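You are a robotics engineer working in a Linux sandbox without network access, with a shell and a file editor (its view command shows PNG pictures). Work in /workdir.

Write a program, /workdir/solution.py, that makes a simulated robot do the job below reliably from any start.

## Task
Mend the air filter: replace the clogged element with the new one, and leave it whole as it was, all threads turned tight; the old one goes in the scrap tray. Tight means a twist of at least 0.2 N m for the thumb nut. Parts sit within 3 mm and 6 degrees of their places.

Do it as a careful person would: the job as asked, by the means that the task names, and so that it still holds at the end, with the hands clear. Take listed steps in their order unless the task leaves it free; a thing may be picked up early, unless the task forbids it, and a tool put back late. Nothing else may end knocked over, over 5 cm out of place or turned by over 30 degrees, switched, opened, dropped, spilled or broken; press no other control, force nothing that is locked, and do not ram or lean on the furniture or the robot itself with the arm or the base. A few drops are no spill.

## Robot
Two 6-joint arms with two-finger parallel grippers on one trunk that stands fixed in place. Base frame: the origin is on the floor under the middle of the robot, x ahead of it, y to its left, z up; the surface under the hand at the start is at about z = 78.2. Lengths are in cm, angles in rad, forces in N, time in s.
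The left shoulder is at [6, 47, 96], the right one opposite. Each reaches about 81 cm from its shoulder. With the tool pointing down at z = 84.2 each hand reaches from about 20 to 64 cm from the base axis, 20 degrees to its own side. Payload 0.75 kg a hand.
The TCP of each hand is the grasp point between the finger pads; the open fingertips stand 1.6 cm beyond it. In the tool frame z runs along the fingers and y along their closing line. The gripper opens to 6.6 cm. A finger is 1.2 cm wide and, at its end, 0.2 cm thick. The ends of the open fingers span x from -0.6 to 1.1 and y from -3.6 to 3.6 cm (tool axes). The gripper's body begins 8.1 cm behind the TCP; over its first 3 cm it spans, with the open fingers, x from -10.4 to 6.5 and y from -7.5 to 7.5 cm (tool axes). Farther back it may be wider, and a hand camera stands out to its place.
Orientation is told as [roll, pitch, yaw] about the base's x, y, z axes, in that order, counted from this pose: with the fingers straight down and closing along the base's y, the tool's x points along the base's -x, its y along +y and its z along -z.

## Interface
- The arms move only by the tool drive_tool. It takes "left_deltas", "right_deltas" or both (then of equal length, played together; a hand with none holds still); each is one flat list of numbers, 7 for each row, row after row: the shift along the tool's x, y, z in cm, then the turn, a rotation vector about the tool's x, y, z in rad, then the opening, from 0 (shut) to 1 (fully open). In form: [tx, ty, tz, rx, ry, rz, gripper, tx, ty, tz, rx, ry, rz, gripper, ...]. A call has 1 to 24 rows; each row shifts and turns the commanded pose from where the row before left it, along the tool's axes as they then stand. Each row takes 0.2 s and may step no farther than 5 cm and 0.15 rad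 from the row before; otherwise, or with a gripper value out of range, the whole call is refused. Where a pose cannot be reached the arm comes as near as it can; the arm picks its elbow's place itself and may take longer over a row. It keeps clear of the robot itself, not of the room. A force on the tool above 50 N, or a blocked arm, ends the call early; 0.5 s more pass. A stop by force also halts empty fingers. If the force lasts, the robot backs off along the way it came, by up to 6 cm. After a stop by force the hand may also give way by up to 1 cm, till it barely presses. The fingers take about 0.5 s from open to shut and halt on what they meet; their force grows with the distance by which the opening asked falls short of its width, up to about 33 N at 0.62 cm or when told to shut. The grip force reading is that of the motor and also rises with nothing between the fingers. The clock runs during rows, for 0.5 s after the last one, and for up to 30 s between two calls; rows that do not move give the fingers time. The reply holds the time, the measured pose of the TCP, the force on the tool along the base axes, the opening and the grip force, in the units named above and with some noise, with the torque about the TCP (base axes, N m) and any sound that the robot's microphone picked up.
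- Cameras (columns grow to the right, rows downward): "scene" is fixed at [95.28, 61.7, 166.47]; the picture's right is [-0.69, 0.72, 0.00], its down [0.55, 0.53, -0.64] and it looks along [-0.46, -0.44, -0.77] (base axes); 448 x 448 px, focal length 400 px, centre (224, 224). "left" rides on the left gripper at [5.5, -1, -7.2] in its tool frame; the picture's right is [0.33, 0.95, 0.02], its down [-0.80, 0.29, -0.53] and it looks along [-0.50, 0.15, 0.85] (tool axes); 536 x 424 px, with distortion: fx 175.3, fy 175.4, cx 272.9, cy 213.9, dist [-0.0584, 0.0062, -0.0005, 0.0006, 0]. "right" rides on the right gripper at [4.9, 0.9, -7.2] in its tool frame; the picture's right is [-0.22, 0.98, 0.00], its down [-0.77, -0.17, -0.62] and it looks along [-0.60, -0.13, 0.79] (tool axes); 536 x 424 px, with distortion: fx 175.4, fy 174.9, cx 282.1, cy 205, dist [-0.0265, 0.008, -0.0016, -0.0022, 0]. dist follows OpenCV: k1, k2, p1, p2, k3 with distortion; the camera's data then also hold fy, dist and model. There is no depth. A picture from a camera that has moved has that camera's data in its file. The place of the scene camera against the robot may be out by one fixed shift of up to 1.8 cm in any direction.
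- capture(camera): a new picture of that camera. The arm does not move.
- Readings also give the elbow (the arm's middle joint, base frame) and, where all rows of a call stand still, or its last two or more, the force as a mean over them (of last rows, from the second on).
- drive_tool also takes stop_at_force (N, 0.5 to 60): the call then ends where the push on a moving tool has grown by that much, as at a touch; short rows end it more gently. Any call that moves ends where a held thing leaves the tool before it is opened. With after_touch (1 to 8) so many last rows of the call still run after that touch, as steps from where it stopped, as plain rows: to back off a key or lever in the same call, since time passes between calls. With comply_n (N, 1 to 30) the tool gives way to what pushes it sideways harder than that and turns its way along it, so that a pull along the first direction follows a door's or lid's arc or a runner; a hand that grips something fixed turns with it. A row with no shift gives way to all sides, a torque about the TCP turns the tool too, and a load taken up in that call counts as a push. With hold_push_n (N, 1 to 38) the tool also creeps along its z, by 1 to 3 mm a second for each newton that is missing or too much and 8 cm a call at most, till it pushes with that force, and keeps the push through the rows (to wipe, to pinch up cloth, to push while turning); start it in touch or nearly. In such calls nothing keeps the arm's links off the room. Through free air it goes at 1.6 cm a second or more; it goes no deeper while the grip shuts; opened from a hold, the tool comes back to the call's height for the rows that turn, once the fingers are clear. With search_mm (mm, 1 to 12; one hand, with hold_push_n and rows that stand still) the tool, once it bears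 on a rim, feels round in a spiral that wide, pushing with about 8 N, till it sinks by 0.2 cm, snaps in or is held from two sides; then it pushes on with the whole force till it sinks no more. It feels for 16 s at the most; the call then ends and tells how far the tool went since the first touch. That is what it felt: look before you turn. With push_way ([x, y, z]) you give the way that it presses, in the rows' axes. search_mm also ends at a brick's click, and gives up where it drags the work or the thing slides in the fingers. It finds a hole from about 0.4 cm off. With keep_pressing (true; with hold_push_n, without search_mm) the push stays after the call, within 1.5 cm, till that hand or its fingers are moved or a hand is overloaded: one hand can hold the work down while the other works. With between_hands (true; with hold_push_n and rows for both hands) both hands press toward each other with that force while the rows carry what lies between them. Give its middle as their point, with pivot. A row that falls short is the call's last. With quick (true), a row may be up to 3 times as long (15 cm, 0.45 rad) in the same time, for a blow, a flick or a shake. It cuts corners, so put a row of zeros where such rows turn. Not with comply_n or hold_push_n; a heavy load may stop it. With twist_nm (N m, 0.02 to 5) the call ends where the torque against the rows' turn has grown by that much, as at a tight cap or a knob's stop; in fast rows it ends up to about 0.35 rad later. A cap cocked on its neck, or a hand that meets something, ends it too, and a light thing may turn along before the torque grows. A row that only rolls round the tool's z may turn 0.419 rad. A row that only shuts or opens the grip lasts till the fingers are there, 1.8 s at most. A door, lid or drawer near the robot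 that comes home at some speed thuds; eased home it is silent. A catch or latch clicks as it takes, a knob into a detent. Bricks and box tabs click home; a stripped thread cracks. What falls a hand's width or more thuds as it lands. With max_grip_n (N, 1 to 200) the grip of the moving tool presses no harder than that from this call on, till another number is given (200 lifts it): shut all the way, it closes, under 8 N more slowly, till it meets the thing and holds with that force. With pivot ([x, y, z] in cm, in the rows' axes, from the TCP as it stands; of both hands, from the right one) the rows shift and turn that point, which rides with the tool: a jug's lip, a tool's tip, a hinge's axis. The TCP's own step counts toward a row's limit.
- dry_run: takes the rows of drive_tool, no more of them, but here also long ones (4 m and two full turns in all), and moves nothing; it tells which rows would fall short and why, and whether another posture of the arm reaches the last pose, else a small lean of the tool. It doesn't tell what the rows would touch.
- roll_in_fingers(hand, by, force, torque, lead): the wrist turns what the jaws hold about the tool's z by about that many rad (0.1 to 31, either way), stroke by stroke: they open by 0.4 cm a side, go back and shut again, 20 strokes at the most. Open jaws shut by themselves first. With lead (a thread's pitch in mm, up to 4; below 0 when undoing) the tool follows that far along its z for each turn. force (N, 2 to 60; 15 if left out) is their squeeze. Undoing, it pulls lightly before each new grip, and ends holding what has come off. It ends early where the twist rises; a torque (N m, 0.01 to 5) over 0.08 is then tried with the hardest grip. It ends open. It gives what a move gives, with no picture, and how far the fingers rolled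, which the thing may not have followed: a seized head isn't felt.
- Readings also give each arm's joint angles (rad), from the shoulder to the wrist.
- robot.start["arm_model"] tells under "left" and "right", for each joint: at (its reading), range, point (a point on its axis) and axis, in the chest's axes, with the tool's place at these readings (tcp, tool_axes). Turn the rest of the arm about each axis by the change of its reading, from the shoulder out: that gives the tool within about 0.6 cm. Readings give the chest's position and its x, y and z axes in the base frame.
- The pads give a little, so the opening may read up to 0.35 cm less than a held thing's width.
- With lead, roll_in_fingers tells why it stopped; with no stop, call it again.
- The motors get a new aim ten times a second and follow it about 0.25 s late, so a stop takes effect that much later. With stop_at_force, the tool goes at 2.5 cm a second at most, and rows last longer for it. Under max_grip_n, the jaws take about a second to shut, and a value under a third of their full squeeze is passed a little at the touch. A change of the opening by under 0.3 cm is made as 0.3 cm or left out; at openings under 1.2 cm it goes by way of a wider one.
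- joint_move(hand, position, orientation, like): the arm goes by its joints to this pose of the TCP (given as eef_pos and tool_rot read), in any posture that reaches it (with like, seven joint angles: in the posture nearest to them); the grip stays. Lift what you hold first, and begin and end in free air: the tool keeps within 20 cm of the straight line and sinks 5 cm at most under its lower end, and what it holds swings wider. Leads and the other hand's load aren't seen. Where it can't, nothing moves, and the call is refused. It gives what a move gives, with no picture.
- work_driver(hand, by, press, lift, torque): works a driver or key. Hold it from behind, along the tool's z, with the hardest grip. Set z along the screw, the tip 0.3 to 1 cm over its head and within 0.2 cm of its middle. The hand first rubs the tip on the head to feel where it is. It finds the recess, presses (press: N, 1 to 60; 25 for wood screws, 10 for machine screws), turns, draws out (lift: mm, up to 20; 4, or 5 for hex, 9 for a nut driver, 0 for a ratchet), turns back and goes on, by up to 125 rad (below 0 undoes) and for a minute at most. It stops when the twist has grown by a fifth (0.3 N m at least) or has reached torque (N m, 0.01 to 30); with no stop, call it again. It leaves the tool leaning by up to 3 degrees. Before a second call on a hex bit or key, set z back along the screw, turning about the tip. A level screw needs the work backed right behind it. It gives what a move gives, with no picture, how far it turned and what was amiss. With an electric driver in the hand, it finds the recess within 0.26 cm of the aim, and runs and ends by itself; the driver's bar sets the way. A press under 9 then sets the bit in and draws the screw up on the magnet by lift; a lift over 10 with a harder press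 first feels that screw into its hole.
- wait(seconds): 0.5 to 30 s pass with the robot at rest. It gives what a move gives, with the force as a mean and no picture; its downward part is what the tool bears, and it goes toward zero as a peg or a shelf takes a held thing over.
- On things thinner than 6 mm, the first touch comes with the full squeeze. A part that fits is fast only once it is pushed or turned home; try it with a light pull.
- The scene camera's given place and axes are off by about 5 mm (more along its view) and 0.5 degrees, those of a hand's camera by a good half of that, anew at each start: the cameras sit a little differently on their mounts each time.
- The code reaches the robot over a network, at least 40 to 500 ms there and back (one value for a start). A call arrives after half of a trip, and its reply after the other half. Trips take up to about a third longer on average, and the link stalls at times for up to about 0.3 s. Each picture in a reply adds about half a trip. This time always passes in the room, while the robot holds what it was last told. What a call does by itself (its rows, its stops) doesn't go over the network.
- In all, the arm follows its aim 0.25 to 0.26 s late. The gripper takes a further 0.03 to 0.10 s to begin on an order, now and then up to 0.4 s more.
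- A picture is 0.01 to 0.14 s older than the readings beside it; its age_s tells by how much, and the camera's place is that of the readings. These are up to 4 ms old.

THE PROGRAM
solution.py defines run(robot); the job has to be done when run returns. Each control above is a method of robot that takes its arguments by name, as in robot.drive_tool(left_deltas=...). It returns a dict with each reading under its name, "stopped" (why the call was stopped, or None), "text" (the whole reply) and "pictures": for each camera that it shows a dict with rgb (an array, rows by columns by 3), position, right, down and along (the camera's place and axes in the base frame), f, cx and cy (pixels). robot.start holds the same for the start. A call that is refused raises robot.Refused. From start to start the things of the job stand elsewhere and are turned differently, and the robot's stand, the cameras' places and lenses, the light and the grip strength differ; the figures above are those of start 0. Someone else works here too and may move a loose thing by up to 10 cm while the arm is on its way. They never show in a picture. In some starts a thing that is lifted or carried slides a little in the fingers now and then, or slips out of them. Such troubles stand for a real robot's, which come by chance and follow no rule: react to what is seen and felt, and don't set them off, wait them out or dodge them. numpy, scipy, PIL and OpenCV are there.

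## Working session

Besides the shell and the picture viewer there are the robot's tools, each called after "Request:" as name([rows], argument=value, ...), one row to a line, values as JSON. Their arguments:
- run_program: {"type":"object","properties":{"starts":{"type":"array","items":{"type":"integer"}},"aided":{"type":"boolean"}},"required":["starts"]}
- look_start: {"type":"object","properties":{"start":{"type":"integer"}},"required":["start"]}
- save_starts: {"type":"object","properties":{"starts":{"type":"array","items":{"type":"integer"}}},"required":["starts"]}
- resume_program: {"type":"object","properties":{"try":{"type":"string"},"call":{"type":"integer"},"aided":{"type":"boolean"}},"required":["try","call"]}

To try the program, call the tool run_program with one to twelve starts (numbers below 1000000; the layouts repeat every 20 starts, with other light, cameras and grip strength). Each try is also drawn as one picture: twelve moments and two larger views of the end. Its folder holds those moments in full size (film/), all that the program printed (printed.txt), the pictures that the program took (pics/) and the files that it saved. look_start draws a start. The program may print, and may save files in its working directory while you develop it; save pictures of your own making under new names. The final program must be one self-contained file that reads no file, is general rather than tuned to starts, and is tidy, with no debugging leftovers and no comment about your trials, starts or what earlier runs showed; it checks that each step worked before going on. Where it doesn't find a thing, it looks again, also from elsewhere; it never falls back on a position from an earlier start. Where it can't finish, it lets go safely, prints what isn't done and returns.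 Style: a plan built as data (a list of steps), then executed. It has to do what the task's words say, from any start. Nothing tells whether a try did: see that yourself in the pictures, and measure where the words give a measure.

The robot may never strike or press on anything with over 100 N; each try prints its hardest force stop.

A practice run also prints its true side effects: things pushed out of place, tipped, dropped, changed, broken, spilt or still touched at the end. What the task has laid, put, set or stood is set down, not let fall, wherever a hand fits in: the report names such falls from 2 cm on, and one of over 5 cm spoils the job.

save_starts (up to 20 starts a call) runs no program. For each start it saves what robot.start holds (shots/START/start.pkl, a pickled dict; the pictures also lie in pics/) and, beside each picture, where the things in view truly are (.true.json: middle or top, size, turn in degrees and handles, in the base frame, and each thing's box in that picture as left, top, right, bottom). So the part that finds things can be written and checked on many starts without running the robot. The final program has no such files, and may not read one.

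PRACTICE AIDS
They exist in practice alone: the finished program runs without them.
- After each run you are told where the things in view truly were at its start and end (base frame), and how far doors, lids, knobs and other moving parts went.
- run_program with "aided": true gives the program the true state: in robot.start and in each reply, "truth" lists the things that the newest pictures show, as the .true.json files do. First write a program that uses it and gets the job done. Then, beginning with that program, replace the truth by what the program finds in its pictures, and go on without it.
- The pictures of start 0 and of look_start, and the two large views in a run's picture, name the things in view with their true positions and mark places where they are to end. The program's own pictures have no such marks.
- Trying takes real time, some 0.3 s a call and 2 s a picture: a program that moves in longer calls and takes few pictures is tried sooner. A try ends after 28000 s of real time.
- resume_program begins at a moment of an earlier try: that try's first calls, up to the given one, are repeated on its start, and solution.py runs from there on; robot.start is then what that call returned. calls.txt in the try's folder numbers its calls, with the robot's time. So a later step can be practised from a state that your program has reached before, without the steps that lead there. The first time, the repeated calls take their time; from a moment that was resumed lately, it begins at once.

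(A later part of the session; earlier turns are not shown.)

```bash
cd /workdir && cat src/c_arm.py src/d_bench.py
```

```text
# ---------------------------------------------------------------- arms

FULL_OPENING = 6.6
TIP = 1.6                                   # fingertips beyond the TCP
PINCH = np.array([0.0, 0.0, 1.0])           # where the pads bear, in tool axes
UPPER_ARM = np.array([6.0, 0.0, 30.0])      # shoulder to elbow with the shoulder at zero
FOREARM, HAND = 30.0, 19.97
FLANGE = np.array([[0, 0, 1.0], [0, 1, 0], [-1, 0, 0]])
STICTION = np.array([0.003, 0.010, 0.006, 0.001, 0.002, 0.005])   # lag of each joint
STIFFNESS = 27500.0                         # of shoulder, elbow and wrist, N cm per rad
MAX_SPIN = 2.98
LEAST_ELBOW = 0.36                          # a little short of the straight arm


class Arm:
    """One arm, with its calibration and the pose that it was last told to take."""

    def __init__(self, robot, name):
        self.robot, self.name = robot, name
        self.side = 1 if name == 'left' else -1
        self.signs = np.array([-self.side, 1, 1, -self.side, 1, -self.side])
        self.shoulder = np.add(robot.start['arm_model'][name]['point'][1],
                               np.round(robot.start['chest position'], 1))
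        self.offsets, self.shift, self.flex = np.zeros(6), np.zeros(3), np.zeros(2)
        self.reading = robot.start
        self.told_mount = inverse(self.read_pose) @ View(robot.start['pictures'][name]).told
        self.mount = self.told_mount.copy()
        self.command = None
        self.ways = np.zeros(6)             # -1 to 1: how each joint last moved
        self.press = 0.0
        self.grip = 1.0
        self.aim = self.pose

    # kinematics as the motors see them
    def chain(self, q):
        """Elbow, wrist and tool pose for these joint angles."""
        waist = rot_z(q[0])
        fore = waist @ rot_y(q[1] + q[2] - np.pi / 2)
        axes = fore @ rot_x(q[3]) @ rot_y(q[4]) @ rot_x(q[5]) @ FLANGE
        elbow = self.shoulder + waist @ rot_y(q[1]) @ UPPER_ARM
        wrist = elbow + FOREARM * fore[:, 0]
        return elbow, wrist, pose(wrist + HAND * axes[:, 2], axes)

    def forward(self, q):
        return self.chain(q)[2]

    def solve(self, tool):
        wrist = tool[:3, 3] - HAND * tool[:3, 2] - self.shoulder
        span, upper = norm(wrist), norm(UPPER_ARM)
        heading, rise = np.arctan2(wrist[1], wrist[0]), np.arcsin(wrist[2] / span)
        above = np.arccos(np.clip((upper ** 2 + span ** 2 - FOREARM ** 2) / (2 * upper * span), -1, 1))
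        below = np.arccos(np.clip((FOREARM ** 2 + span ** 2 - upper ** 2) / (2 * FOREARM * span), -1, 1))
        shoulder = np.arctan2(UPPER_ARM[2], UPPER_ARM[0]) - rise - above
        m = (rot_z(heading) @ rot_y(below - rise)).T @ tool[:3, :3] @ FLANGE.T
        return np.array([heading, shoulder, np.pi / 2 - shoulder - rise + below,
                         np.arctan2(m[1, 0], -m[2, 0]), np.arccos(np.clip(m[0, 0], -1, 1)),
                         np.arctan2(m[0, 1], m[0, 2])])

    @staticmethod
    def levers(q):
        """How hard gravity pulls on shoulder and elbow, about 1 at full stretch."""
        fore = np.sin(q[1] + q[2]) + 0.3 * np.sin(q[1] + q[2] + q[4])
        return np.array([0.5 * (np.sin(q[1] + 0.2) + fore), fore])

    def sag(self, q):
        return np.r_[0, self.levers(q) * [0.027, 0.0065], 0, 0.002, 0]

    # calibrated kinematics
    def joint_errors(self, q):
        return self.offsets + np.r_[0, self.flex * self.levers(q), 0, 0, 0]

    def corrected(self, read, q):
        """Where the tool truly is when the motors read this pose and these angles."""
        true = shifted(self.forward(q + self.joint_errors(q)), self.shift)
        return true @ inverse(self.forward(q)) @ read

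    def joints_for(self, tool):
        q = self.solve(shifted(tool, -self.shift))
        return q - self.joint_errors(q)

    def strain(self, tool):
        """0 for an easy pose, growing toward the joints' limits, infinite beyond them."""
        q = self.joints_for(tool)
        if not (LEAST_ELBOW < q[2] < 2.6 and -0.8 < q[1] < 1.19 and abs(q[3]) < 1.9
                and 0.3 < q[4] < 2.15 and abs(q[5]) < MAX_SPIN):
            return np.inf
        return 2 * max(0, 0.85 - q[2]) + 2 * max(0, 0.6 - q[4])

    # readings
    @property
    def read_pose(self):
        axes = Rotation.from_euler('xyz', self.reading[self.name + '_tool_rot']).as_matrix()
        return pose(self.reading[self.name + '_eef_pos'], axes @ FINGERS_DOWN)

    @property
    def joints(self):
        return self.signs * np.delete(self.reading[self.name + '_joint angles'], 2)

    @property
    def pose(self):
        return self.corrected(self.read_pose, self.joints)

    @property
    def opening(self):
        return self.reading[self.name + '_gripper_width']

    @property
    def twist(self):
        """Torque that works against a positive roll of the tool."""
        return -float(np.dot(self.reading[self.name + '_moment'], self.read_pose[:3, 2]))

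    def heading_to(self, point):
        return float(np.arctan2(point[1] - self.shoulder[1], point[0] - self.shoulder[0]))

    def photo(self):
        view = View(self.robot.capture(camera=self.name)['pictures'][self.name])
        view.arm, view.joints, view.opening = self, self.joints, self.opening
        view.tool = self.read_pose
        self.place_view(view)
        return view

    def place_view(self, view):
        tool = self.corrected(view.told @ inverse(self.told_mount), view.joints)
        view.pose, view.clear = tool @ self.mount, np.ones_like(view.clear)
        for piece, side in itertools.product(FINGER, (1, -1)):
            view.mask(apply(tool, (piece + [0, view.opening / 2, 0]) * [1, side, 1]))

    # motion
    def command_for(self, q):
        """What to tell the soft arm so that it comes to these angles and presses as wanted."""
        elbow, wrist, tool = self.chain(q)
        levers = (tool[:3, 3] - [self.shoulder, elbow, wrist]) @ rot_z(q[0])[:, 0]
        give = np.insert(levers, [0, 2, 3], 0) * self.press / STIFFNESS
        return self.forward(q - self.sag(q) + self.ways * STICTION + give)

    def swing_to(self, tool):
        """Move through free air by the joints; this also fixes the commanded pose."""
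        q = self.joints_for(tool)
        self.ways, self.press = np.clip(4 * (q - self.joints) / STICTION, -1, 1), 0.0
        command = self.command_for(q)
        angles = Rotation.from_matrix(command[:3, :3] @ FINGERS_DOWN).as_euler('xyz')
        self.reading = self.robot.joint_move(
            hand=self.name, position=command[:3, 3].tolist(), orientation=angles.tolist(),
            like=np.insert(self.signs * q, 2, 0).tolist())
        self.command, self.aim = command, tool
        return self.stop()

    def stop(self):
        """Why the last call ended early, or None; the arm then holds the pose it got to."""
        reason = self.reading['stopped'] or ('out of reach' if 'out of reach' in self.reading['text'] else None)
        if reason:
            self.command, self.aim = self.read_pose, self.pose
        return reason

    def follow(self, waypoints, speed=12.0, rate=0.6, press=0.0, rest=1, **options):
        """Drive through true poses; returns why the robot stopped early, or None."""
        self.press = press
        if press:
            self.ways[1:3] = 1
        before, commands = self.joints_for(self.aim), []
        for goal in waypoints:
            way = gap(self.aim, goal)
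            count = int(max(1, np.ceil(5 * max(norm(way[:3]) / speed, norm(way[3:]) / rate))))
            for k in range(count):
                q = self.joints_for(blend(self.aim, goal, (k + 1) / count))
                self.ways = np.clip(self.ways + 4 * (q - before) / STICTION, -1, 1)
                commands.append(self.command_for(q))
                before = q
            self.aim = goal
        rows = []
        for command in commands:
            start, way = self.command, gap(self.command, command)
            count = int(max(norm(way[:3]) / 4.8, norm(way[3:]) / 0.146)) + 1
            for k in range(count):
                step = inverse(self.command) @ blend(start, command, (k + 1) / count)
                rows.append(self.row(step[:3, 3], turn_vector(step[:3, :3])))
        return self.send(rows + [self.row()] * rest, **options)

    def row(self, shift=(0, 0, 0), swing=(0, 0, 0)):
        """One row for drive_tool, rounded as the robot takes it."""
        shift, swing = np.round(shift, 2), np.round(swing, 3)
        self.command = self.command @ pose(shift, turn(swing))
        return np.r_[shift, swing, round(self.grip, 3)]

    def send(self, rows, **options):
        for batch in np.array_split(rows, (len(rows) + 23) // 24):
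            self.reading = self.robot.drive_tool(**{self.name + '_deltas': batch.ravel().tolist()}, **options)
            if self.stop():
                break
        return self.stop()

    def move_by(self, shift, **options):
        return self.follow([shifted(self.aim, shift)], **options)

    def roll_to(self, spin, rate=2.0, **options):
        """Turn the last joint alone."""
        angle = spin - self.joints_for(self.aim)[5]
        count = int(5 * abs(angle) / rate) + 1
        self.aim = self.aim @ pose(axes=rot_z(angle))
        rows = [self.row(swing=(0, 0, angle / count)) for _ in range(count)]
        return self.send(rows + [self.row()], **options)

    def set_grip(self, opening, **options):
        self.grip = float(np.clip(opening / FULL_OPENING, 0, 1))
        return self.send([self.row()], **options)

    def reach(self, tool, **options):
        """Move on by as much as the hand is read to be short of this pose."""
        return self.follow([nudged(self.aim, gap(self.pose, tool))], **options)

    def steer(self, point, target, within):
        """Bring a point of the tool over the target, at last by the wrist, which sticks least."""
        for _ in range(6):
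            tool = self.pose
            miss = (target - apply(tool, point)) * [1, 1, 0]
            if norm(miss) < within:
                return
            if norm(miss) > 0.45:
                self.move_by(miss)
                continue
            lever = tool[:3, :3] @ (point + HAND * UP)
            swing = np.cross(UP, miss) / lever[2]
            self.follow([nudged(self.aim, np.r_[np.cross(swing, HAND * self.aim[:3, 2]), swing])])
# ---------------------------------------------------------------- the bench top

CELL = 0.125
MAP_CORNER = np.array([18.0, -56.0])
MAP_SHAPE = (896, 496)
ROUGH_BENCH_HEIGHT = 78.2


class Bench:
    """A map of the bench top, whose pattern tells where pictures were truly taken."""

    def __init__(self):
        self.height = ROUGH_BENCH_HEIGHT
        self.cells = np.stack(np.meshgrid(np.arange(MAP_SHAPE[1]), np.arange(MAP_SHAPE[0])), -1)
        self.tones = np.zeros(MAP_SHAPE + (3,), np.float32)
        self.bare = np.zeros(MAP_SHAPE, bool)

    def points(self, cells, above=0.0):
        flat = MAP_CORNER + CELL * np.asarray(cells, float)
        return np.concatenate([flat, np.full_like(flat[..., :1], self.height + above)], -1)

    @staticmethod
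    def cells_of(points):
        return (np.asarray(points)[..., :2] - MAP_CORNER) / CELL

    def from_above(self, view):
        """The view's colours laid onto the map, and the cells that it covers."""
        reach = 1.5 * (view.eye[2] - self.height) + 2
        near = norm(self.cells - self.cells_of(view.eye)) < reach / CELL
        pixels = np.full(MAP_SHAPE + (2,), -9, np.float32)
        pixels[near] = view.project(self.points(self.cells[near]))
        clear = cv2.erode(view.clear, disc(4))
        return (cv2.remap(view.image, pixels, None, cv2.INTER_LINEAR),
                cv2.remap(clear, pixels, None, cv2.INTER_NEAREST))

    def texture(self, view):
        colours, covered = self.from_above(view)
        weight = covered.astype(np.float32)

        def smooth(values, width):
            return (cv2.GaussianBlur(values * weight, (0, 0), width)
                    / (cv2.GaussianBlur(weight, (0, 0), width) + 1e-4))

        grey = np.log(colours.mean(2) + 10)
        detail = smooth(grey, 0.9) - smooth(grey, 5)
        detail /= np.sqrt(smooth(detail ** 2, 8) + 0.015 ** 2)
        return np.clip(128 + 45 * detail * weight, 0, 255).astype(np.uint8), cv2.erode(covered, disc(7))

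    @staticmethod
    def track(source, target, cells, levels):
        if cells is None or len(cells) == 0:
            return np.zeros((0, 2)), np.zeros((0, 2))
        found, ok, error = cv2.calcOpticalFlowPyrLK(source, target, cells, None, winSize=(19, 19), maxLevel=levels)
        good = (ok.ravel() > 0) & (error.ravel() < 20)
        return cells[good, 0], found[good, 0]

    def survey(self, views, arms):
        """Match the views with each other, calibrate the arms by them and draw the map."""
        def sights(i, j, a, b):
            return i, j, views[i].directions(self.points(a)), views[j].directions(self.points(b))

        features = [cv2.SIFT_create(700).detectAndCompute(*self.texture(view)) for view in views]
        pairs = []
        for i, j in itertools.combinations(range(len(views)), 2):
            if min(len(features[i][0]), len(features[j][0])) < 16:
                continue
            matches = [a for a, b in cv2.BFMatcher().knnMatch(features[i][1], features[j][1], k=2)
                       if a.distance < 0.75 * b.distance]
            if len(matches) < 16:
                continue
            a = np.array([features[i][0][m.queryIdx].pt for m in matches])
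            b = np.array([features[j][0][m.trainIdx].pt for m in matches])
            flat = (cv2.findHomography(a, b, cv2.RANSAC, 2.0)[1].ravel() > 0) & (norm(a - b) < 10 / CELL)
            if flat.sum() > 15:
                pairs.append(sights(i, j, a[flat], b[flat]))
        if len(pairs) < 2 * len(views):
            raise Failure('the bench shows too little pattern to calibrate the arms')
        self.adjust(views, pairs, 0.15)
        textures = [self.texture(view) for view in views]
        fine = []
        for i, j, _, _ in pairs:
            corners = cv2.goodFeaturesToTrack(textures[i][0], 250, 0.05, 10, blockSize=9,
                                              mask=textures[i][1] * textures[j][1])
            fine.append(sights(i, j, *self.track(textures[i][0], textures[j][0], corners, 1)))
        self.adjust(views, fine, 0.04)
        linked = [views[k] for k in sorted({k for pair in pairs for k in pair[:2]})]
        self.calibrate(linked, arms)
        for view in views:
            matched = view.pose
            view.arm.place_view(view)
            if view in linked and norm(gap(matched, view.pose)[:3]) < 0.3:
                view.pose = matched
        self.draw(views)

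    def adjust(self, views, pairs, noise):
        """Shift and turn the cameras until matched sights meet on the bench top."""
        count = len(views)
        first = np.array([view.eye for view in views])
        heights = np.tile([0, 0, 1.0, 0, 0, 0], count)
        for stage in range(9):
            drift = np.c_[[view.eye for view in views] - first, np.zeros((count, 3))].ravel()
            normal = np.eye(6 * count) + 1e6 * np.outer(heights, heights)
            slope = normal @ drift
            for i, j, *sights in pairs:
                spots, derivatives = [], []
                for view, local, sign in zip((views[i], views[j]), sights, (1, -1)):
                    rays = local @ view.pose[:3, :3].T
                    rays *= (self.height - view.eye[2]) / rays[:, 2:]
                    slide = np.zeros((len(rays), 2, 3))
                    slide[:, :, :2], slide[:, :, 2] = np.eye(2), -rays[:, :2] / rays[:, 2:]
                    spots.append((view.eye + rays)[:, :2])
                    derivatives += [sign * slide, sign * np.cross(rays[:, None], slide)]
                miss = spots[0] - spots[1]
                weight = 1 / noise / (1 + (norm(miss) / (noise * (1 + 20 * 0.4 ** stage))) ** 2)
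                rows = (np.concatenate(derivatives, 2) * weight[:, None, None]).reshape(-1, 12)
                index = np.r_[6 * i:6 * i + 6, 6 * j:6 * j + 6]
                normal[np.ix_(index, index)] += rows.T @ rows
                slope[index] += rows.T @ (miss * weight[:, None]).ravel()
            for view, step in zip(views, -np.linalg.solve(normal, slope).reshape(count, 6)):
                view.pose = nudged(view.pose, step)

    def calibrate(self, views, arms):
        """Fit joint offsets and camera mounts, and tie the map to the base frame."""
        spread = np.r_[np.tile(np.repeat([0.05, 1.5, 0.3, 0.006, 0.015], [6, 3, 3, 3, 2]), 2), 3, 3, 3, 0.1, 0.1]
        middle = np.array([40.0, 0.0, self.height])
        matched = [view.pose for view in views]
        reads = [view.told @ inverse(view.arm.told_mount) for view in views]

        def misses(x, weights):
            values = x * spread
            for arm, v in zip(arms, values[:34].reshape(2, 17)):
                arm.offsets, arm.shift, arm.flex = v[:6], v[6:9], v[15:]
                arm.mount = nudged(arm.told_mount, v[9:15])
            swivel, out = rot_z(values[37]), []
            for view, camera, read in zip(views, matched, reads):
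                view.pose = pose(middle + values[34:37] + (1 + values[38]) * swivel @ (camera[:3, 3] - middle),
                                 swivel @ camera[:3, :3])
                tool = view.arm.corrected(read, view.joints)
                out.append(np.r_[gap(view.pose, tool @ view.arm.mount) / np.repeat([0.02, 0.0006], 3),
                                 (tool[:3, 3] - read[:3, 3]) / 1.0])
            return np.r_[(np.array(out) * weights[:, None]).ravel(), x]

        x, weights = np.zeros(len(spread)), np.ones(len(views))
        for _ in range(3):
            x = least_squares(misses, x, args=(weights,), method='lm', max_nfev=400).x
            errors = norm(misses(x, np.ones(len(views)))[:-len(x)].reshape(-1, 9)[:, :6])
            weights = 1 / np.hypot(1, errors / (2 * np.median(errors) + 1)) ** 2
        if np.median(errors) > 12:
            raise Failure('the arms could not be calibrated')
        self.height += x[36] * spread[36]
        self.errors = errors  #DEV

    def draw(self, views):
        """The map: its colours, and where the views agree on a bare, flat top."""
        textures = [self.texture(view) for view in views]
        details = np.array([(image.astype(np.float32) - 128) * covered for image, covered in textures])
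        weights = covers = np.array([covered for _, covered in textures], np.float32)
        for _ in range(3):
            total = (details * weights).sum(0)
            agreement = np.array([likeness(d, total - d * w, 4) for d, w in zip(details, weights)]) * covers
            weights = np.clip(agreement, 0.05, 1) ** 4 * covers
        agreeing = (agreement > 0.75).sum(0)
        self.bare = (agreeing >= 3) & (agreeing >= 0.4 * covers.sum(0))
        weights = (weights + 0.1 * covers)[..., None]
        for _ in range(4):
            tones = sum(self.tones_in(view)[0] * w for view, w in zip(views, weights)) / (weights.sum(0) + 1e-9)
            self.tones = tones - np.median(tones[self.bare], 0)

    def tones_in(self, view):
        """The view on the map as red-green, green-blue and lightness, freed of its colour cast."""
        colours, covered = self.from_above(view)
        red, green, blue = np.log(colours + 8).transpose(2, 0, 1)
        tones = np.dstack([red - green, green - blue, (red + green + blue) / 3])
        common = self.bare & (covered > 0)
        if common.any():
            tones -= np.median((tones - self.tones)[common], 0)
        return tones, covered.astype(np.float32)

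    def votes(self, views, measure, above):
        """Per cell, the mean measure of what the views show that far above the bench."""
        total = np.zeros(MAP_SHAPE + (2,), np.float32)
        for view in views:
            tones, covered = self.tones_in(view)
            shrink = 1 - above / (view.eye[2] - self.height)
            total += cv2.warpAffine(np.dstack([measure(tones) * covered, covered]),
                                    np.c_[shrink * np.eye(2), (1 - shrink) * self.cells_of(view.eye)],
                                    MAP_SHAPE[::-1])
        return total[..., 0] / (total[..., 1] + 0.5)

    def changed(self, tones):
        """A measure of how much a view differs from the map."""
        return np.clip(norm(cv2.GaussianBlur(tones - self.tones, (0, 0), 1.0)) / 0.25 - 0.3, 0, 1)


def likeness(a, b, width):
    """Local correlation of two patterns that vary about zero."""
    def smooth(values):
        return cv2.GaussianBlur(values, (0, 0), width)
    return smooth(a * b) / np.sqrt(smooth(a * a) * smooth(b * b) + 1e-12)
```

```bash
cd /workdir && cat src/e_parts.py src/f_things.py src/g_scene.py
```

```text
# ---------------------------------------------------------------- round parts

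class Part:
    """A round part: drums (radius, bottom, top) on one axis, and the mouths of bores (radius, height).

    Sizes are those of the full-size filter, times the scale found in the pictures.  The
    pose has its origin in the middle of the underside and its z along the axis.  `hold`
    is the radius and height at which it is gripped, `seat` its height in the filter, and
    `gates` are the heights at which it can catch on its way down there.
    """

    def __init__(self, name, drums, bores, hold=(0, 0), seat=0.0, gates=(), glassy=False, scale=1.0):
        self.name, self.glassy, self.pose = name, glassy, None
        self.drums, self.bores, self.hold, self.seat, self.gates = (
            scale * np.array(sizes, float) for sizes in (drums, bores, hold, seat, gates))
        self.radius, _, self.height = self.drums.max(0)
        self.reversible = np.allclose(self.drums[:, 0], self.drums[::-1, 0])

    @property
    def middle(self):
        return apply(self.pose, [0, 0, self.height / 2])

    @property
    def tilt(self):
        return angle_between(self.pose[:3, 2], UP)

    def rims(self, at):
        """Points round the drums' ends."""
        return apply(at, np.vstack([radius * circle(24) + z * UP for radius, *ends in self.drums for z in ends]))

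    def distance(self, points):
        local = apply(inverse(self.pose), points)[..., None, :]
        radius, bottom, top = self.drums.T
        return np.maximum(norm(local[..., :2]) - radius, np.maximum(bottom - local[..., 2], local[..., 2] - top)).min(-1)

    def hides(self, points, eye, at, grown=0.0):
        """Which of these points the part, in pose `at`, hides from the eye."""
        start = apply(inverse(at), points)
        way = apply(inverse(at), eye) - start
        rise = np.where(abs(way[..., 2]) < 1e-6, 1e-6, way[..., 2])
        nearest = -(start[..., :2] * way[..., :2]).sum(-1) / ((way[..., :2] ** 2).sum(-1) + 1e-9)
        hidden = np.zeros(start.shape[:-1], bool)
        for radius, bottom, top in self.drums + [grown, -grown, grown]:
            a, b = (bottom - start[..., 2]) / rise, (top - start[..., 2]) / rise
            enter, leave = np.maximum(np.minimum(a, b), 0), np.minimum(np.maximum(a, b), 1)
            passing = start[..., :2] + np.clip(nearest, enter, leave)[..., None] * way[..., :2]
            hidden |= (enter < leave) & (norm(passing) < radius)
        return hidden

    def outline(self, at, eye, spacing):
        """Points and tangents, in the part's own axes, of the edges that the eye can see."""
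        local_eye, edges = apply(inverse(at), eye), []
        for radius, z in [(radius, z) for radius, *ends in self.drums for z in ends] + list(self.bores):
            count = int(2 * np.pi * max(radius, 1.5 if self.glassy else 0.6) / spacing)
            edges.append([radius * circle(count) + z * UP, np.cross(UP, circle(count))])
        for (radius, bottom, top), side in itertools.product(self.drums, (1, -1)):
            if norm(local_eye[:2]) > 1.1 * radius:
                a = np.arctan2(local_eye[1], local_eye[0]) + side * np.arccos(radius / norm(local_eye[:2]))
                z = np.arange(bottom + spacing / 2, top - spacing / 4, spacing)[:, None]
                edges.append(np.broadcast_arrays(radius * rot_z(a)[:, 0] + z * UP, UP))
        edges = np.concatenate(edges, 1)
        return edges[:, ~self.hides(edges[0], local_eye, np.eye(4), -0.02)]

    def edges(self, view, at, spacing=0.2):
        """The outline's points in the part's axes, their pixels and their normals there."""
        local, tangents = self.outline(at, view.eye, spacing)
        pixels, ahead = view.project(apply(at, [local, local + 0.02 * tangents]))
        seen = view.sees(pixels)
        for other in view.screens:
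            seen &= ~other.hides(apply(at, local), view.eye, other.pose, -0.03)
        return local[seen], pixels[seen], (unit(ahead - pixels)[:, ::-1] * [1, -1])[seen]


def without(view, parts):
    """A copy of the view in which these parts' edges, and all that they hide, don't count."""
    rest = copy.copy(view)
    rest.screens, lines = parts, np.zeros_like(view.clear)
    for part in parts:
        column, row = part.edges(rest, part.pose, 0.06)[1].round().astype(int).T
        lines[row, column] = 1
    rest.unclaimed = 1 - cv2.dilate(lines, disc(DR))
    rest.contrast = view.contrast * rest.unclaimed[..., None]
    return rest
DR=2


def outline_scores(part, at, views, shifts, spacing=0.35):
    """How well the part's outline, moved by each of the shifts, lies on edges: 0 to 1."""
    total, count = np.zeros(len(shifts)), 10
    for view in views:
        local, _, normals = part.edges(view, at, spacing)
        x, y = normals.T
        contrast = sample(view.contrast, view.project(apply(at, local) + shifts[:, None]))
        total += (contrast * np.c_[x * x - y * y, 2 * x * y]).sum((1, 2))
        count += len(local)
    return total / count


def outline_score(part, at, views):
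    return float(outline_scores(part, at, views, np.zeros((1, 3)), 0.2)[0])


def box_of_shifts(reach, step):
    axes = [step * np.arange(-round(r / step), round(r / step) + 1) for r in reach]
    return np.stack(np.meshgrid(*axes), -1).reshape(-1, 3)


def best_shift(part, at, views, shifts):
    scores = outline_scores(part, at, views, shifts)
    return shifted(at, shifts[scores.argmax()])


def nearest_edges(view, pixels, normals, reach):
    """For each pixel, how far along its normal the likeliest edge lies, and its weight."""
    steps = np.arange(-reach - 1, reach + 1.01, 0.25)
    lines = pixels[:, None] + steps[None, :, None] * normals[:, None]
    aside = (normals[:, ::-1] * [1, -1])[:, None]
    profile = sum(sample(view.image, lines + k * aside) for k in (-1, 0, 1)) / 3
    strength = norm(profile[:, 6:] - profile[:, :-6]) / 1.5
    steps, inner = steps[4:-4], strength[:, 1:-1]
    peaks = (inner >= strength[:, :-2]) & (inner > strength[:, 2:]) & view.sees(lines[:, 4:-4])
    peaks &= sample(view.unclaimed, lines[:, 4:-4], cv2.INTER_NEAREST) > 0
    merit = peaks * np.sqrt(inner) * np.exp(-0.7 * (steps / reach) ** 2)
    best, rows = merit.argmax(1), np.arange(len(pixels))
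    found = (inner * peaks)[rows, best]
    return steps[best], found ** 2 / (found ** 2 + 6 ** 2)


def fit_part(part, guess, views, spread, start=None, axes=np.eye(3), reaches=(3, 2, 1.5, 1.5)):
    """The pose near the guess that puts the part's outline on the pictures' edges.

    `spread` tells how far off the guess may be: shift and turn along `axes`, then size.
    Returns the pose and the factor by which the part seems larger than thought.
    """
    spread = np.array(spread, float)
    middle = np.array([0, 0, part.height / 2])

    def posed(x):
        values = x * spread
        turned = turn(axes @ values[3:6]) @ guess[:3, :3]
        return pose(apply(guess, middle) + axes @ values[:3] - turned @ middle, turned), 1 + values[6]

    x = np.zeros(7)
    if start is not None:
        x[:3] = (apply(start, middle) - apply(guess, middle)) @ axes / spread[:3]
        x[3:6] = turn_vector(turn_onto(guess[:3, 2], start[:3, 2])) @ axes / spread[3:6]
    for reach in reaches:
        at, size = posed(x)
        found = []
        for view in views:
            local, _, normals = part.edges(view, at)
            if len(local) > 5:
                pixels = view.project(apply(at, local * size))
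                offsets, weights = nearest_edges(view, pixels, normals, reach)
                found.append((view, local, pixels + offsets[:, None] * normals, normals, weights))
        if not found:
            break

        def misses(x):
            at, size = posed(x)
            return np.concatenate([((view.project(apply(at, local * size)) - target) * normals).sum(1)
                                   for view, local, target, normals, _ in found])

        trust = np.concatenate([item[4] for item in found])
        slopes = np.array([(misses(x + 1e-3 * unit_step) - misses(x)) / 1e-3 for unit_step in np.eye(7)]).T
        for _ in range(4):
            miss = misses(x)
            weighted = slopes.T * trust / (1 + (miss / (0.35 * reach)) ** 2)
            x = x - np.linalg.solve(weighted @ slopes + np.eye(7), weighted @ miss + x)
    return posed(x)




# ---------------------------------------------------------------- square things

class Block:
    """A thing made of boxes (x from, x to, y from, y to, top) that stand on the bench.

    It is known by its outline and by its tone, give or take `leeway`, at the height `level`.
    """

    def __init__(self, name, boxes, level, tone, leeway, most_turn=np.pi / 2):
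        self.name, self.boxes, self.level, self.most_turn = name, np.array(boxes, float), level, most_turn
        self.tone, self.leeway = np.float32(tone), np.float32(leeway)
        self.pose = None

    def beside(self, local):
        x, y = local[..., :1], local[..., 1:2]
        x0, x1, y0, y1, _ = self.boxes.T
        return np.maximum(np.maximum(x0 - x, x - x1), np.maximum(y0 - y, y - y1))

    def distance(self, points):
        local = apply(inverse(self.pose), points)
        return np.maximum(self.beside(local), local[..., 2:] - self.boxes[:, 4]).min(-1)

    def height_under(self, points):
        return ((self.beside(apply(inverse(self.pose), points)) < 0) * self.boxes[:, 4]).max(-1)

    def likeness(self, tones):
        squares = np.square((tones - self.tone) / self.leeway)
        return np.exp(-0.5 * (squares * squares).sum(-1))

    def find(self, bench, views, allowed):
        """Take the pose in the allowed cells where the tone best fills the outline, if any does."""
        votes = cv2.pyrDown(bench.votes(views, self.likeness, self.level))
        allowed, best = allowed[::2, ::2], 0.2
        found = None
        around = box_of_shifts((15, 15, 0), 2 * CELL).reshape(121, 121, 3)
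        for yaw in np.arange(-self.most_turn, self.most_turn, 0.04):
            local = around @ rot_z(yaw)
            outside = self.beside(local).min(-1)
            weights = outside * np.exp(-0.5 * outside ** 2) * (abs(local[..., 1]) < 9)
            inner, outer = np.minimum(weights, 0), np.maximum(weights, 0)
            scores = cv2.filter2D(votes, -1, inner / inner.sum() - outer / outer.sum()) * allowed
            _, score, _, cell = cv2.minMaxLoc(scores)
            if score > best:
                best, found = score, pose(bench.points(2 * np.array(cell)), rot_z(yaw))
        self.score = best  #DEV
        if found is not None:
            self.pose = found
        return found is not None


# ---------------------------------------------------------------- the things of this job

STUD_TOP = 12.75
THREAD = 0.66                               # how far the nut rises till it is free
ELEMENT = dict(drums=[(1.9, 0, 0.3), (1.8, 0.3, 4.9), (1.9, 4.9, 5.2)], bores=[(0.8, 0), (0.8, 5.2)],
               hold=(1.85, 3.7), seat=4.0, gates=[STUD_TOP, 5.2])
PARTS = {
    'base': dict(drums=[(3.4, 1.2, 4.6), (0.3, 4.6, STUD_TOP)], bores=[(3.0, 4.6)]),
    'clogged element': ELEMENT,
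    'new element': ELEMENT,
    'retainer': dict(drums=[(2.0, 0, 0.45), (1.08, 0.45, 1.7)], bores=[(0.4, 0), (0.4, 1.7)],
                     hold=(1.08, 1.35), seat=9.2, gates=[STUD_TOP]),
    'bowl': dict(drums=[(2.78, 0, 7.1), (2.52, 7.1, 7.37)], bores=[(0.48, 7.37)],
                 hold=(2.8, 5.8), seat=4.0, gates=[STUD_TOP, 5.6], glassy=True),
    'thumb nut': dict(drums=[(0.75, 0, 0.6), (1.46, 0.6, 1.5)], bores=[(0.38, 0), (0.38, 1.5)],
                      hold=(1.46, 0.95), seat=11.4, gates=[STUD_TOP]),
}
BLOCKS = {
    'leaflet': dict(boxes=[(-10 + 2 * k, 10, 0, 45, 3.6 * (k + 1)) for k in range(8)], level=0.3,
                    tone=(-0.15, -0.12, 0.8), leeway=(0.14, 0.17, 0.5), most_turn=0.5),
    'plate': dict(boxes=[(-6.3, 6.3, -4.8, 4.8, 1.15), (-6, 6, -1, 1, 3.2)], level=1.15,
                  tone=(-0.36, -0.16, 0), leeway=(0.2, 0.19, 0.6)),
    'board': dict(boxes=[(-5.5, 5.5, -4.5, 4.5, 0.9)], level=0.9,
                  tone=(0.1, 0.23, 0.35), leeway=(0.13, 0.2, 0.3)),
    'scrap tray': dict(boxes=[(-7.5, 7.5, -6, 6, 0.4), (-7.5, -7, -6, 6, 3), (7, 7.5, -6, 6, 3),
                              (-7.5, 7.5, -6, -5.5, 3), (-7.5, 7.5, 5.5, 6, 3)], level=2.2,
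                       tone=(0.9, -0.1, -0.2), leeway=(0.48, 0.4, 1.0)),
}
FIXED = 1e-4
STANDING = (0.5, 0.5, 0.01, FIXED, FIXED, FIXED, 0.02)
UPRIGHT = (0.5, 0.5, 0.5, FIXED, FIXED, FIXED, FIXED)
LOOSE = (0.5, 0.5, 0.4, 0.2, 0.2, 0.2, FIXED)


def convincing(part, score):
    return score > (0.25 if part.glassy else 0.36)


class Scene:
    """Where the things are, and how to find them in pictures."""

    def __init__(self, bench, views):
        self.bench = bench
        self.blocks = {name: Block(name, **kind) for name, kind in BLOCKS.items()}
        self.plate, self.tray = self.blocks['plate'], self.blocks['scrap tray']
        self.spots = bench.points(bench.cells)
        flat = cv2.morphologyEx(bench.bare.astype(np.uint8), cv2.MORPH_OPEN, disc(2 / CELL))
        patches = cv2.findContours(flat, cv2.RETR_EXTERNAL, cv2.CHAIN_APPROX_SIMPLE)[0]
        sure, likely = (cv2.fillConvexPoly(np.zeros_like(flat), cv2.convexHull(border), 1)
                        for border in (max(patches, key=cv2.contourArea), np.vstack(patches)))
        self.room = self.bare_room(sure > 0)
        self.open = np.ones(MAP_SHAPE, bool)
        leaflet = self.blocks['leaflet']
        if leaflet.find(bench, views, self.spots[..., 1] > 10):
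            local = apply(inverse(leaflet.pose), self.spots)
            self.open = (local[..., 1] < 0) | (abs(local[..., 0]) > 10)
        self.top = self.open & (cv2.dilate(likely, disc(2 / CELL)) > 0)
        for block in (self.plate, self.tray):
            if not block.find(bench, views, self.open):
                raise Failure(f'the {block.name} is not to be seen')
        self.blocks['board'].find(bench, views, self.open)
        self.scale, foot = self.measure_filter(views)
        self.parts = {name: Part(name, scale=self.scale, **kind) for name, kind in PARTS.items()}
        self.base, self.nut = self.parts['base'], self.parts['thumb nut']
        for part in self.parts.values():
            if part.name != 'new element':
                part.pose = shifted(foot, part.seat * UP)

    def measure_filter(self, views):
        """The whole filter's size and the pose of its foot."""
        drums = [drum for name in ('base', 'clogged element', 'retainer', 'thumb nut') for drum in PARTS[name]['drums']]
        foot, shifts = pose(self.plate.pose[:3, 3]), box_of_shifts((0.9, 0.9, 0), 0.15)
        models = {scale: Part('filter', drums, PARTS['base']['bores'], scale=scale)
                  for scale in np.arange(0.88, 1.1, 0.0125)}
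        scale = max(models, key=lambda s: outline_scores(models[s], foot, views, shifts).max())
        foot, size = fit_part(models[scale], foot, views, (1, 1, 0.1, FIXED, FIXED, FIXED, 0.01),
                              start=best_shift(models[scale], foot, views, shifts))
        return scale * size, foot

    def bare_room(self, top):
        """Per cell, how far it is to clutter, to a hose or, less a margin, to the bench's edge."""
        def distances(inside):
            return CELL * cv2.distanceTransform(inside.astype(np.uint8), cv2.DIST_L2, 5)

        dark = cv2.morphologyEx(self.bench.tones[..., 2], cv2.MORPH_BLACKHAT, disc(0.8 / CELL))
        around = box_of_shifts((3, 3, 0), CELL).reshape(49, 49, 3)
        lines = [np.uint8((abs(around @ rot_z(a)[0]) < 0.6 * CELL) & (norm(around) < 3)) for a in np.arange(0, np.pi, 0.1)]
        hoses = np.max([cv2.morphologyEx(dark, cv2.MORPH_OPEN, line) for line in lines], 0) > 1.5 * dark[top].mean()
        bare = cv2.morphologyEx(self.bench.bare.astype(np.uint8), cv2.MORPH_CLOSE, disc(0.6 / CELL)) > 0
        return np.minimum(distances(bare & ~hoses), distances(top) - 4)

    # what is known
    def things(self):
        return [thing for thing in (*self.blocks.values(), *self.parts.values()) if thing.pose is not None]

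    def screens(self, part):
        return [other for other in self.parts.values() if other is not part and other.pose is not None
                and not other.glassy]

    def support(self, point):
        return self.bench.height + max(block.height_under(point) for block in self.blocks.values()
                                       if block.pose is not None)

    def on_axis(self, height):
        return self.base.pose[:3, 3] + height * UP

    def on_stud(self, part):
        if part.pose is None:
            return False
        off = part.pose[:3, 3] - self.on_axis(self.base.height)
        return norm(off[:2]) < 0.8 and off[2] < -0.15 and part.tilt < 0.4

    def proud(self, part):
        """How far a part stands above its seat."""
        return part.pose[2, 3] - self.on_axis(part.seat)[2]

    def shift_filter(self, by):
        for part in [part for part in self.parts.values() if self.on_stud(part)]:
            part.pose = shifted(part.pose, by)
        self.plate.pose[:2, 3] = self.base.pose[:2, 3]

    def let_fall(self, part):
        """Take a part to have come down right below where it was."""
        if norm((part.middle - self.on_axis(0))[:2]) < 1:
            part.pose = pose(self.on_axis(part.seat))
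        else:
            part.pose = pose(np.r_[part.middle[:2], self.support(part.middle)])

    # finding things near where they were
    def refit_filter(self, views, reach=1.0):
        base, others = self.base, self.screens(self.base)
        start = best_shift(base, base.pose, views, box_of_shifts((reach, reach, 0), 0.125), others)
        found, _ = fit_part(base, start, views, STANDING, others)
        score = outline_score(base, found, views, others)
        note('filter', found, score, len(views))  #DEV
        if convincing(base, score):
            self.shift_filter((found[:3, 3] - base.pose[:3, 3]) * [1, 1, 0])
        return convincing(base, score)

    def refit(self, part, views):
        """Update a part's pose if the views show it about where it is thought to be."""
        if self.on_stud(part) and not self.refit_filter(views):
            return False
        if part is self.base:
            return True
        others, guess = self.screens(part), part.pose
        if len(views) == 1:
            options = [(guess, (1, 1, 0), STANDING, 1.0)]
        else:
            options = [(guess, (0.75, 0.75, 0.75), LOOSE, 0.93)]
            if part.tilt < 0.45:
                options.append((pose(part.middle - part.height / 2 * UP), (0.75, 0.75, 0.75), UPRIGHT, 1.0))
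        fits = []
        for at, reach, spread, favour in options:
            start = best_shift(part, at, views, box_of_shifts(reach, 0.125), others)
            found, _ = fit_part(part, start, views, spread, others, reaches=(4, 3, 2, 1.5, 1.5))
            fits.append((favour * outline_score(part, found, views, others), found))
        score, found = max(fits, key=first)
        note(part.name, found, score, len(views))  #DEV
        if convincing(part, score):
            part.pose = found
        return convincing(part, score)

    def refit_held(self, part, view, tool):
        """The pose of a held part that may have slid or swung between the fingers, or None."""
        others, pinch, fits = self.screens(part), apply(tool, PINCH), []
        shifts = box_of_shifts((1.5, 0, 1.5), 0.1) @ tool[:3, :3].T
        starts = [part.pose] + [
            best_shift(part, pose(pinch, turn(swing * tool[:3, 1])) @ shifted(part.pose, -pinch), [view], shifts, others)
            for swing in np.linspace(-0.45, 0.45, 7)]
        for start in starts:
            found, _ = fit_part(part, start, [view], (0.3, 0.1, 0.3, 0.005, 0.1, 0.005, FIXED), others, axes=tool[:3, :3])
            fits.append((outline_score(part, found, [view], others) * (1 if start is part.pose else 0.94), found))
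        score, found = max(fits, key=first)
        note(part.name, found, score, 'held')  #DEV
        return found if convincing(part, 1.15 * score) else None

    # finding things anywhere
    def search(self, part, views):
        """Give a part the likeliest pose that the views allow; tells whether there is one."""
        if part is self.base:
            if not self.plate.find(self.bench, views, self.open):
                return False
            self.shift_filter((self.plate.pose[:3, 3] - self.base.pose[:3, 3]) * [1, 1, 0])
            return self.refit_filter(views, 2.5)
        part.pose, fits = None, [(0.0, None)]
        for spot in self.blobs(part, views):
            near = sorted((view for view in views if view.sees(view.project(spot[None]))[0]),
                          key=lambda view: norm(view.eye - spot))[:6]
            fits.append(self.best_rest(part, spot, near))
            note(part.name, fits[-1][1], fits[-1][0], 'search %d' % len(near))  #DEV
            if convincing(part, 0.8 * fits[-1][0]):
                break
        score, found = max(fits, key=first)
        if convincing(part, 1.4 * score):
            part.pose = found
        return part.pose is not None

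    def blobs(self, part, views):
        """Places where the views show something of the part's size that the map doesn't."""
        middle = part.height / 2 + 0.5
        votes = self.bench.votes(views, self.bench.changed, middle)
        width = 0.5 * part.radius / CELL
        merit = (cv2.GaussianBlur(votes, (0, 0), width) - cv2.GaussianBlur(votes, (0, 0), 3 * width)) * self.top
        for other in self.parts.values():
            if other.pose is not None:
                merit *= norm((self.spots - other.middle)[..., :2]) > other.radius
        for _ in range(8):
            spot = self.bench.points(cv2.minMaxLoc(merit)[3], middle)
            merit *= norm((self.spots - spot)[..., :2]) > 2.5
            yield spot

    def best_rest(self, part, spot, views):
        """Score and pose of the way of lying near this spot that suits the views best."""
        others, shifts, rough = self.screens(part), box_of_shifts((2.7, 2.7, 0), 0.3), []
        levels = {self.support(spot + aside) for aside in box_of_shifts((2, 2, 0), 2)}
        for tilt in np.linspace(0, np.pi, 9)[:5 if part.reversible else 9]:
            for heading in np.linspace(0, 2 * np.pi, int(16 * np.sin(tilt)) + 1, endpoint=False):
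                axes = rot_z(heading) @ rot_y(tilt)
                at = pose(spot - axes[:, 2] * part.height / 2, axes)
                for level in sorted(levels)[:2]:
                    at = shifted(at, (level - part.rims(at)[:, 2].min()) * UP)
                    scores = outline_scores(part, at, views, shifts, others)
                    rough.append((scores.max(), shifted(at, shifts[scores.argmax()])))
        fits = [fit_part(part, at, views, LOOSE, others, reaches=(4, 3, 2, 1.5, 1.5))[0]
                for _, at in sorted(rough, key=first)[-6:]]
        return max(((outline_score(part, found, views, others), found) for found in fits), key=first)
```

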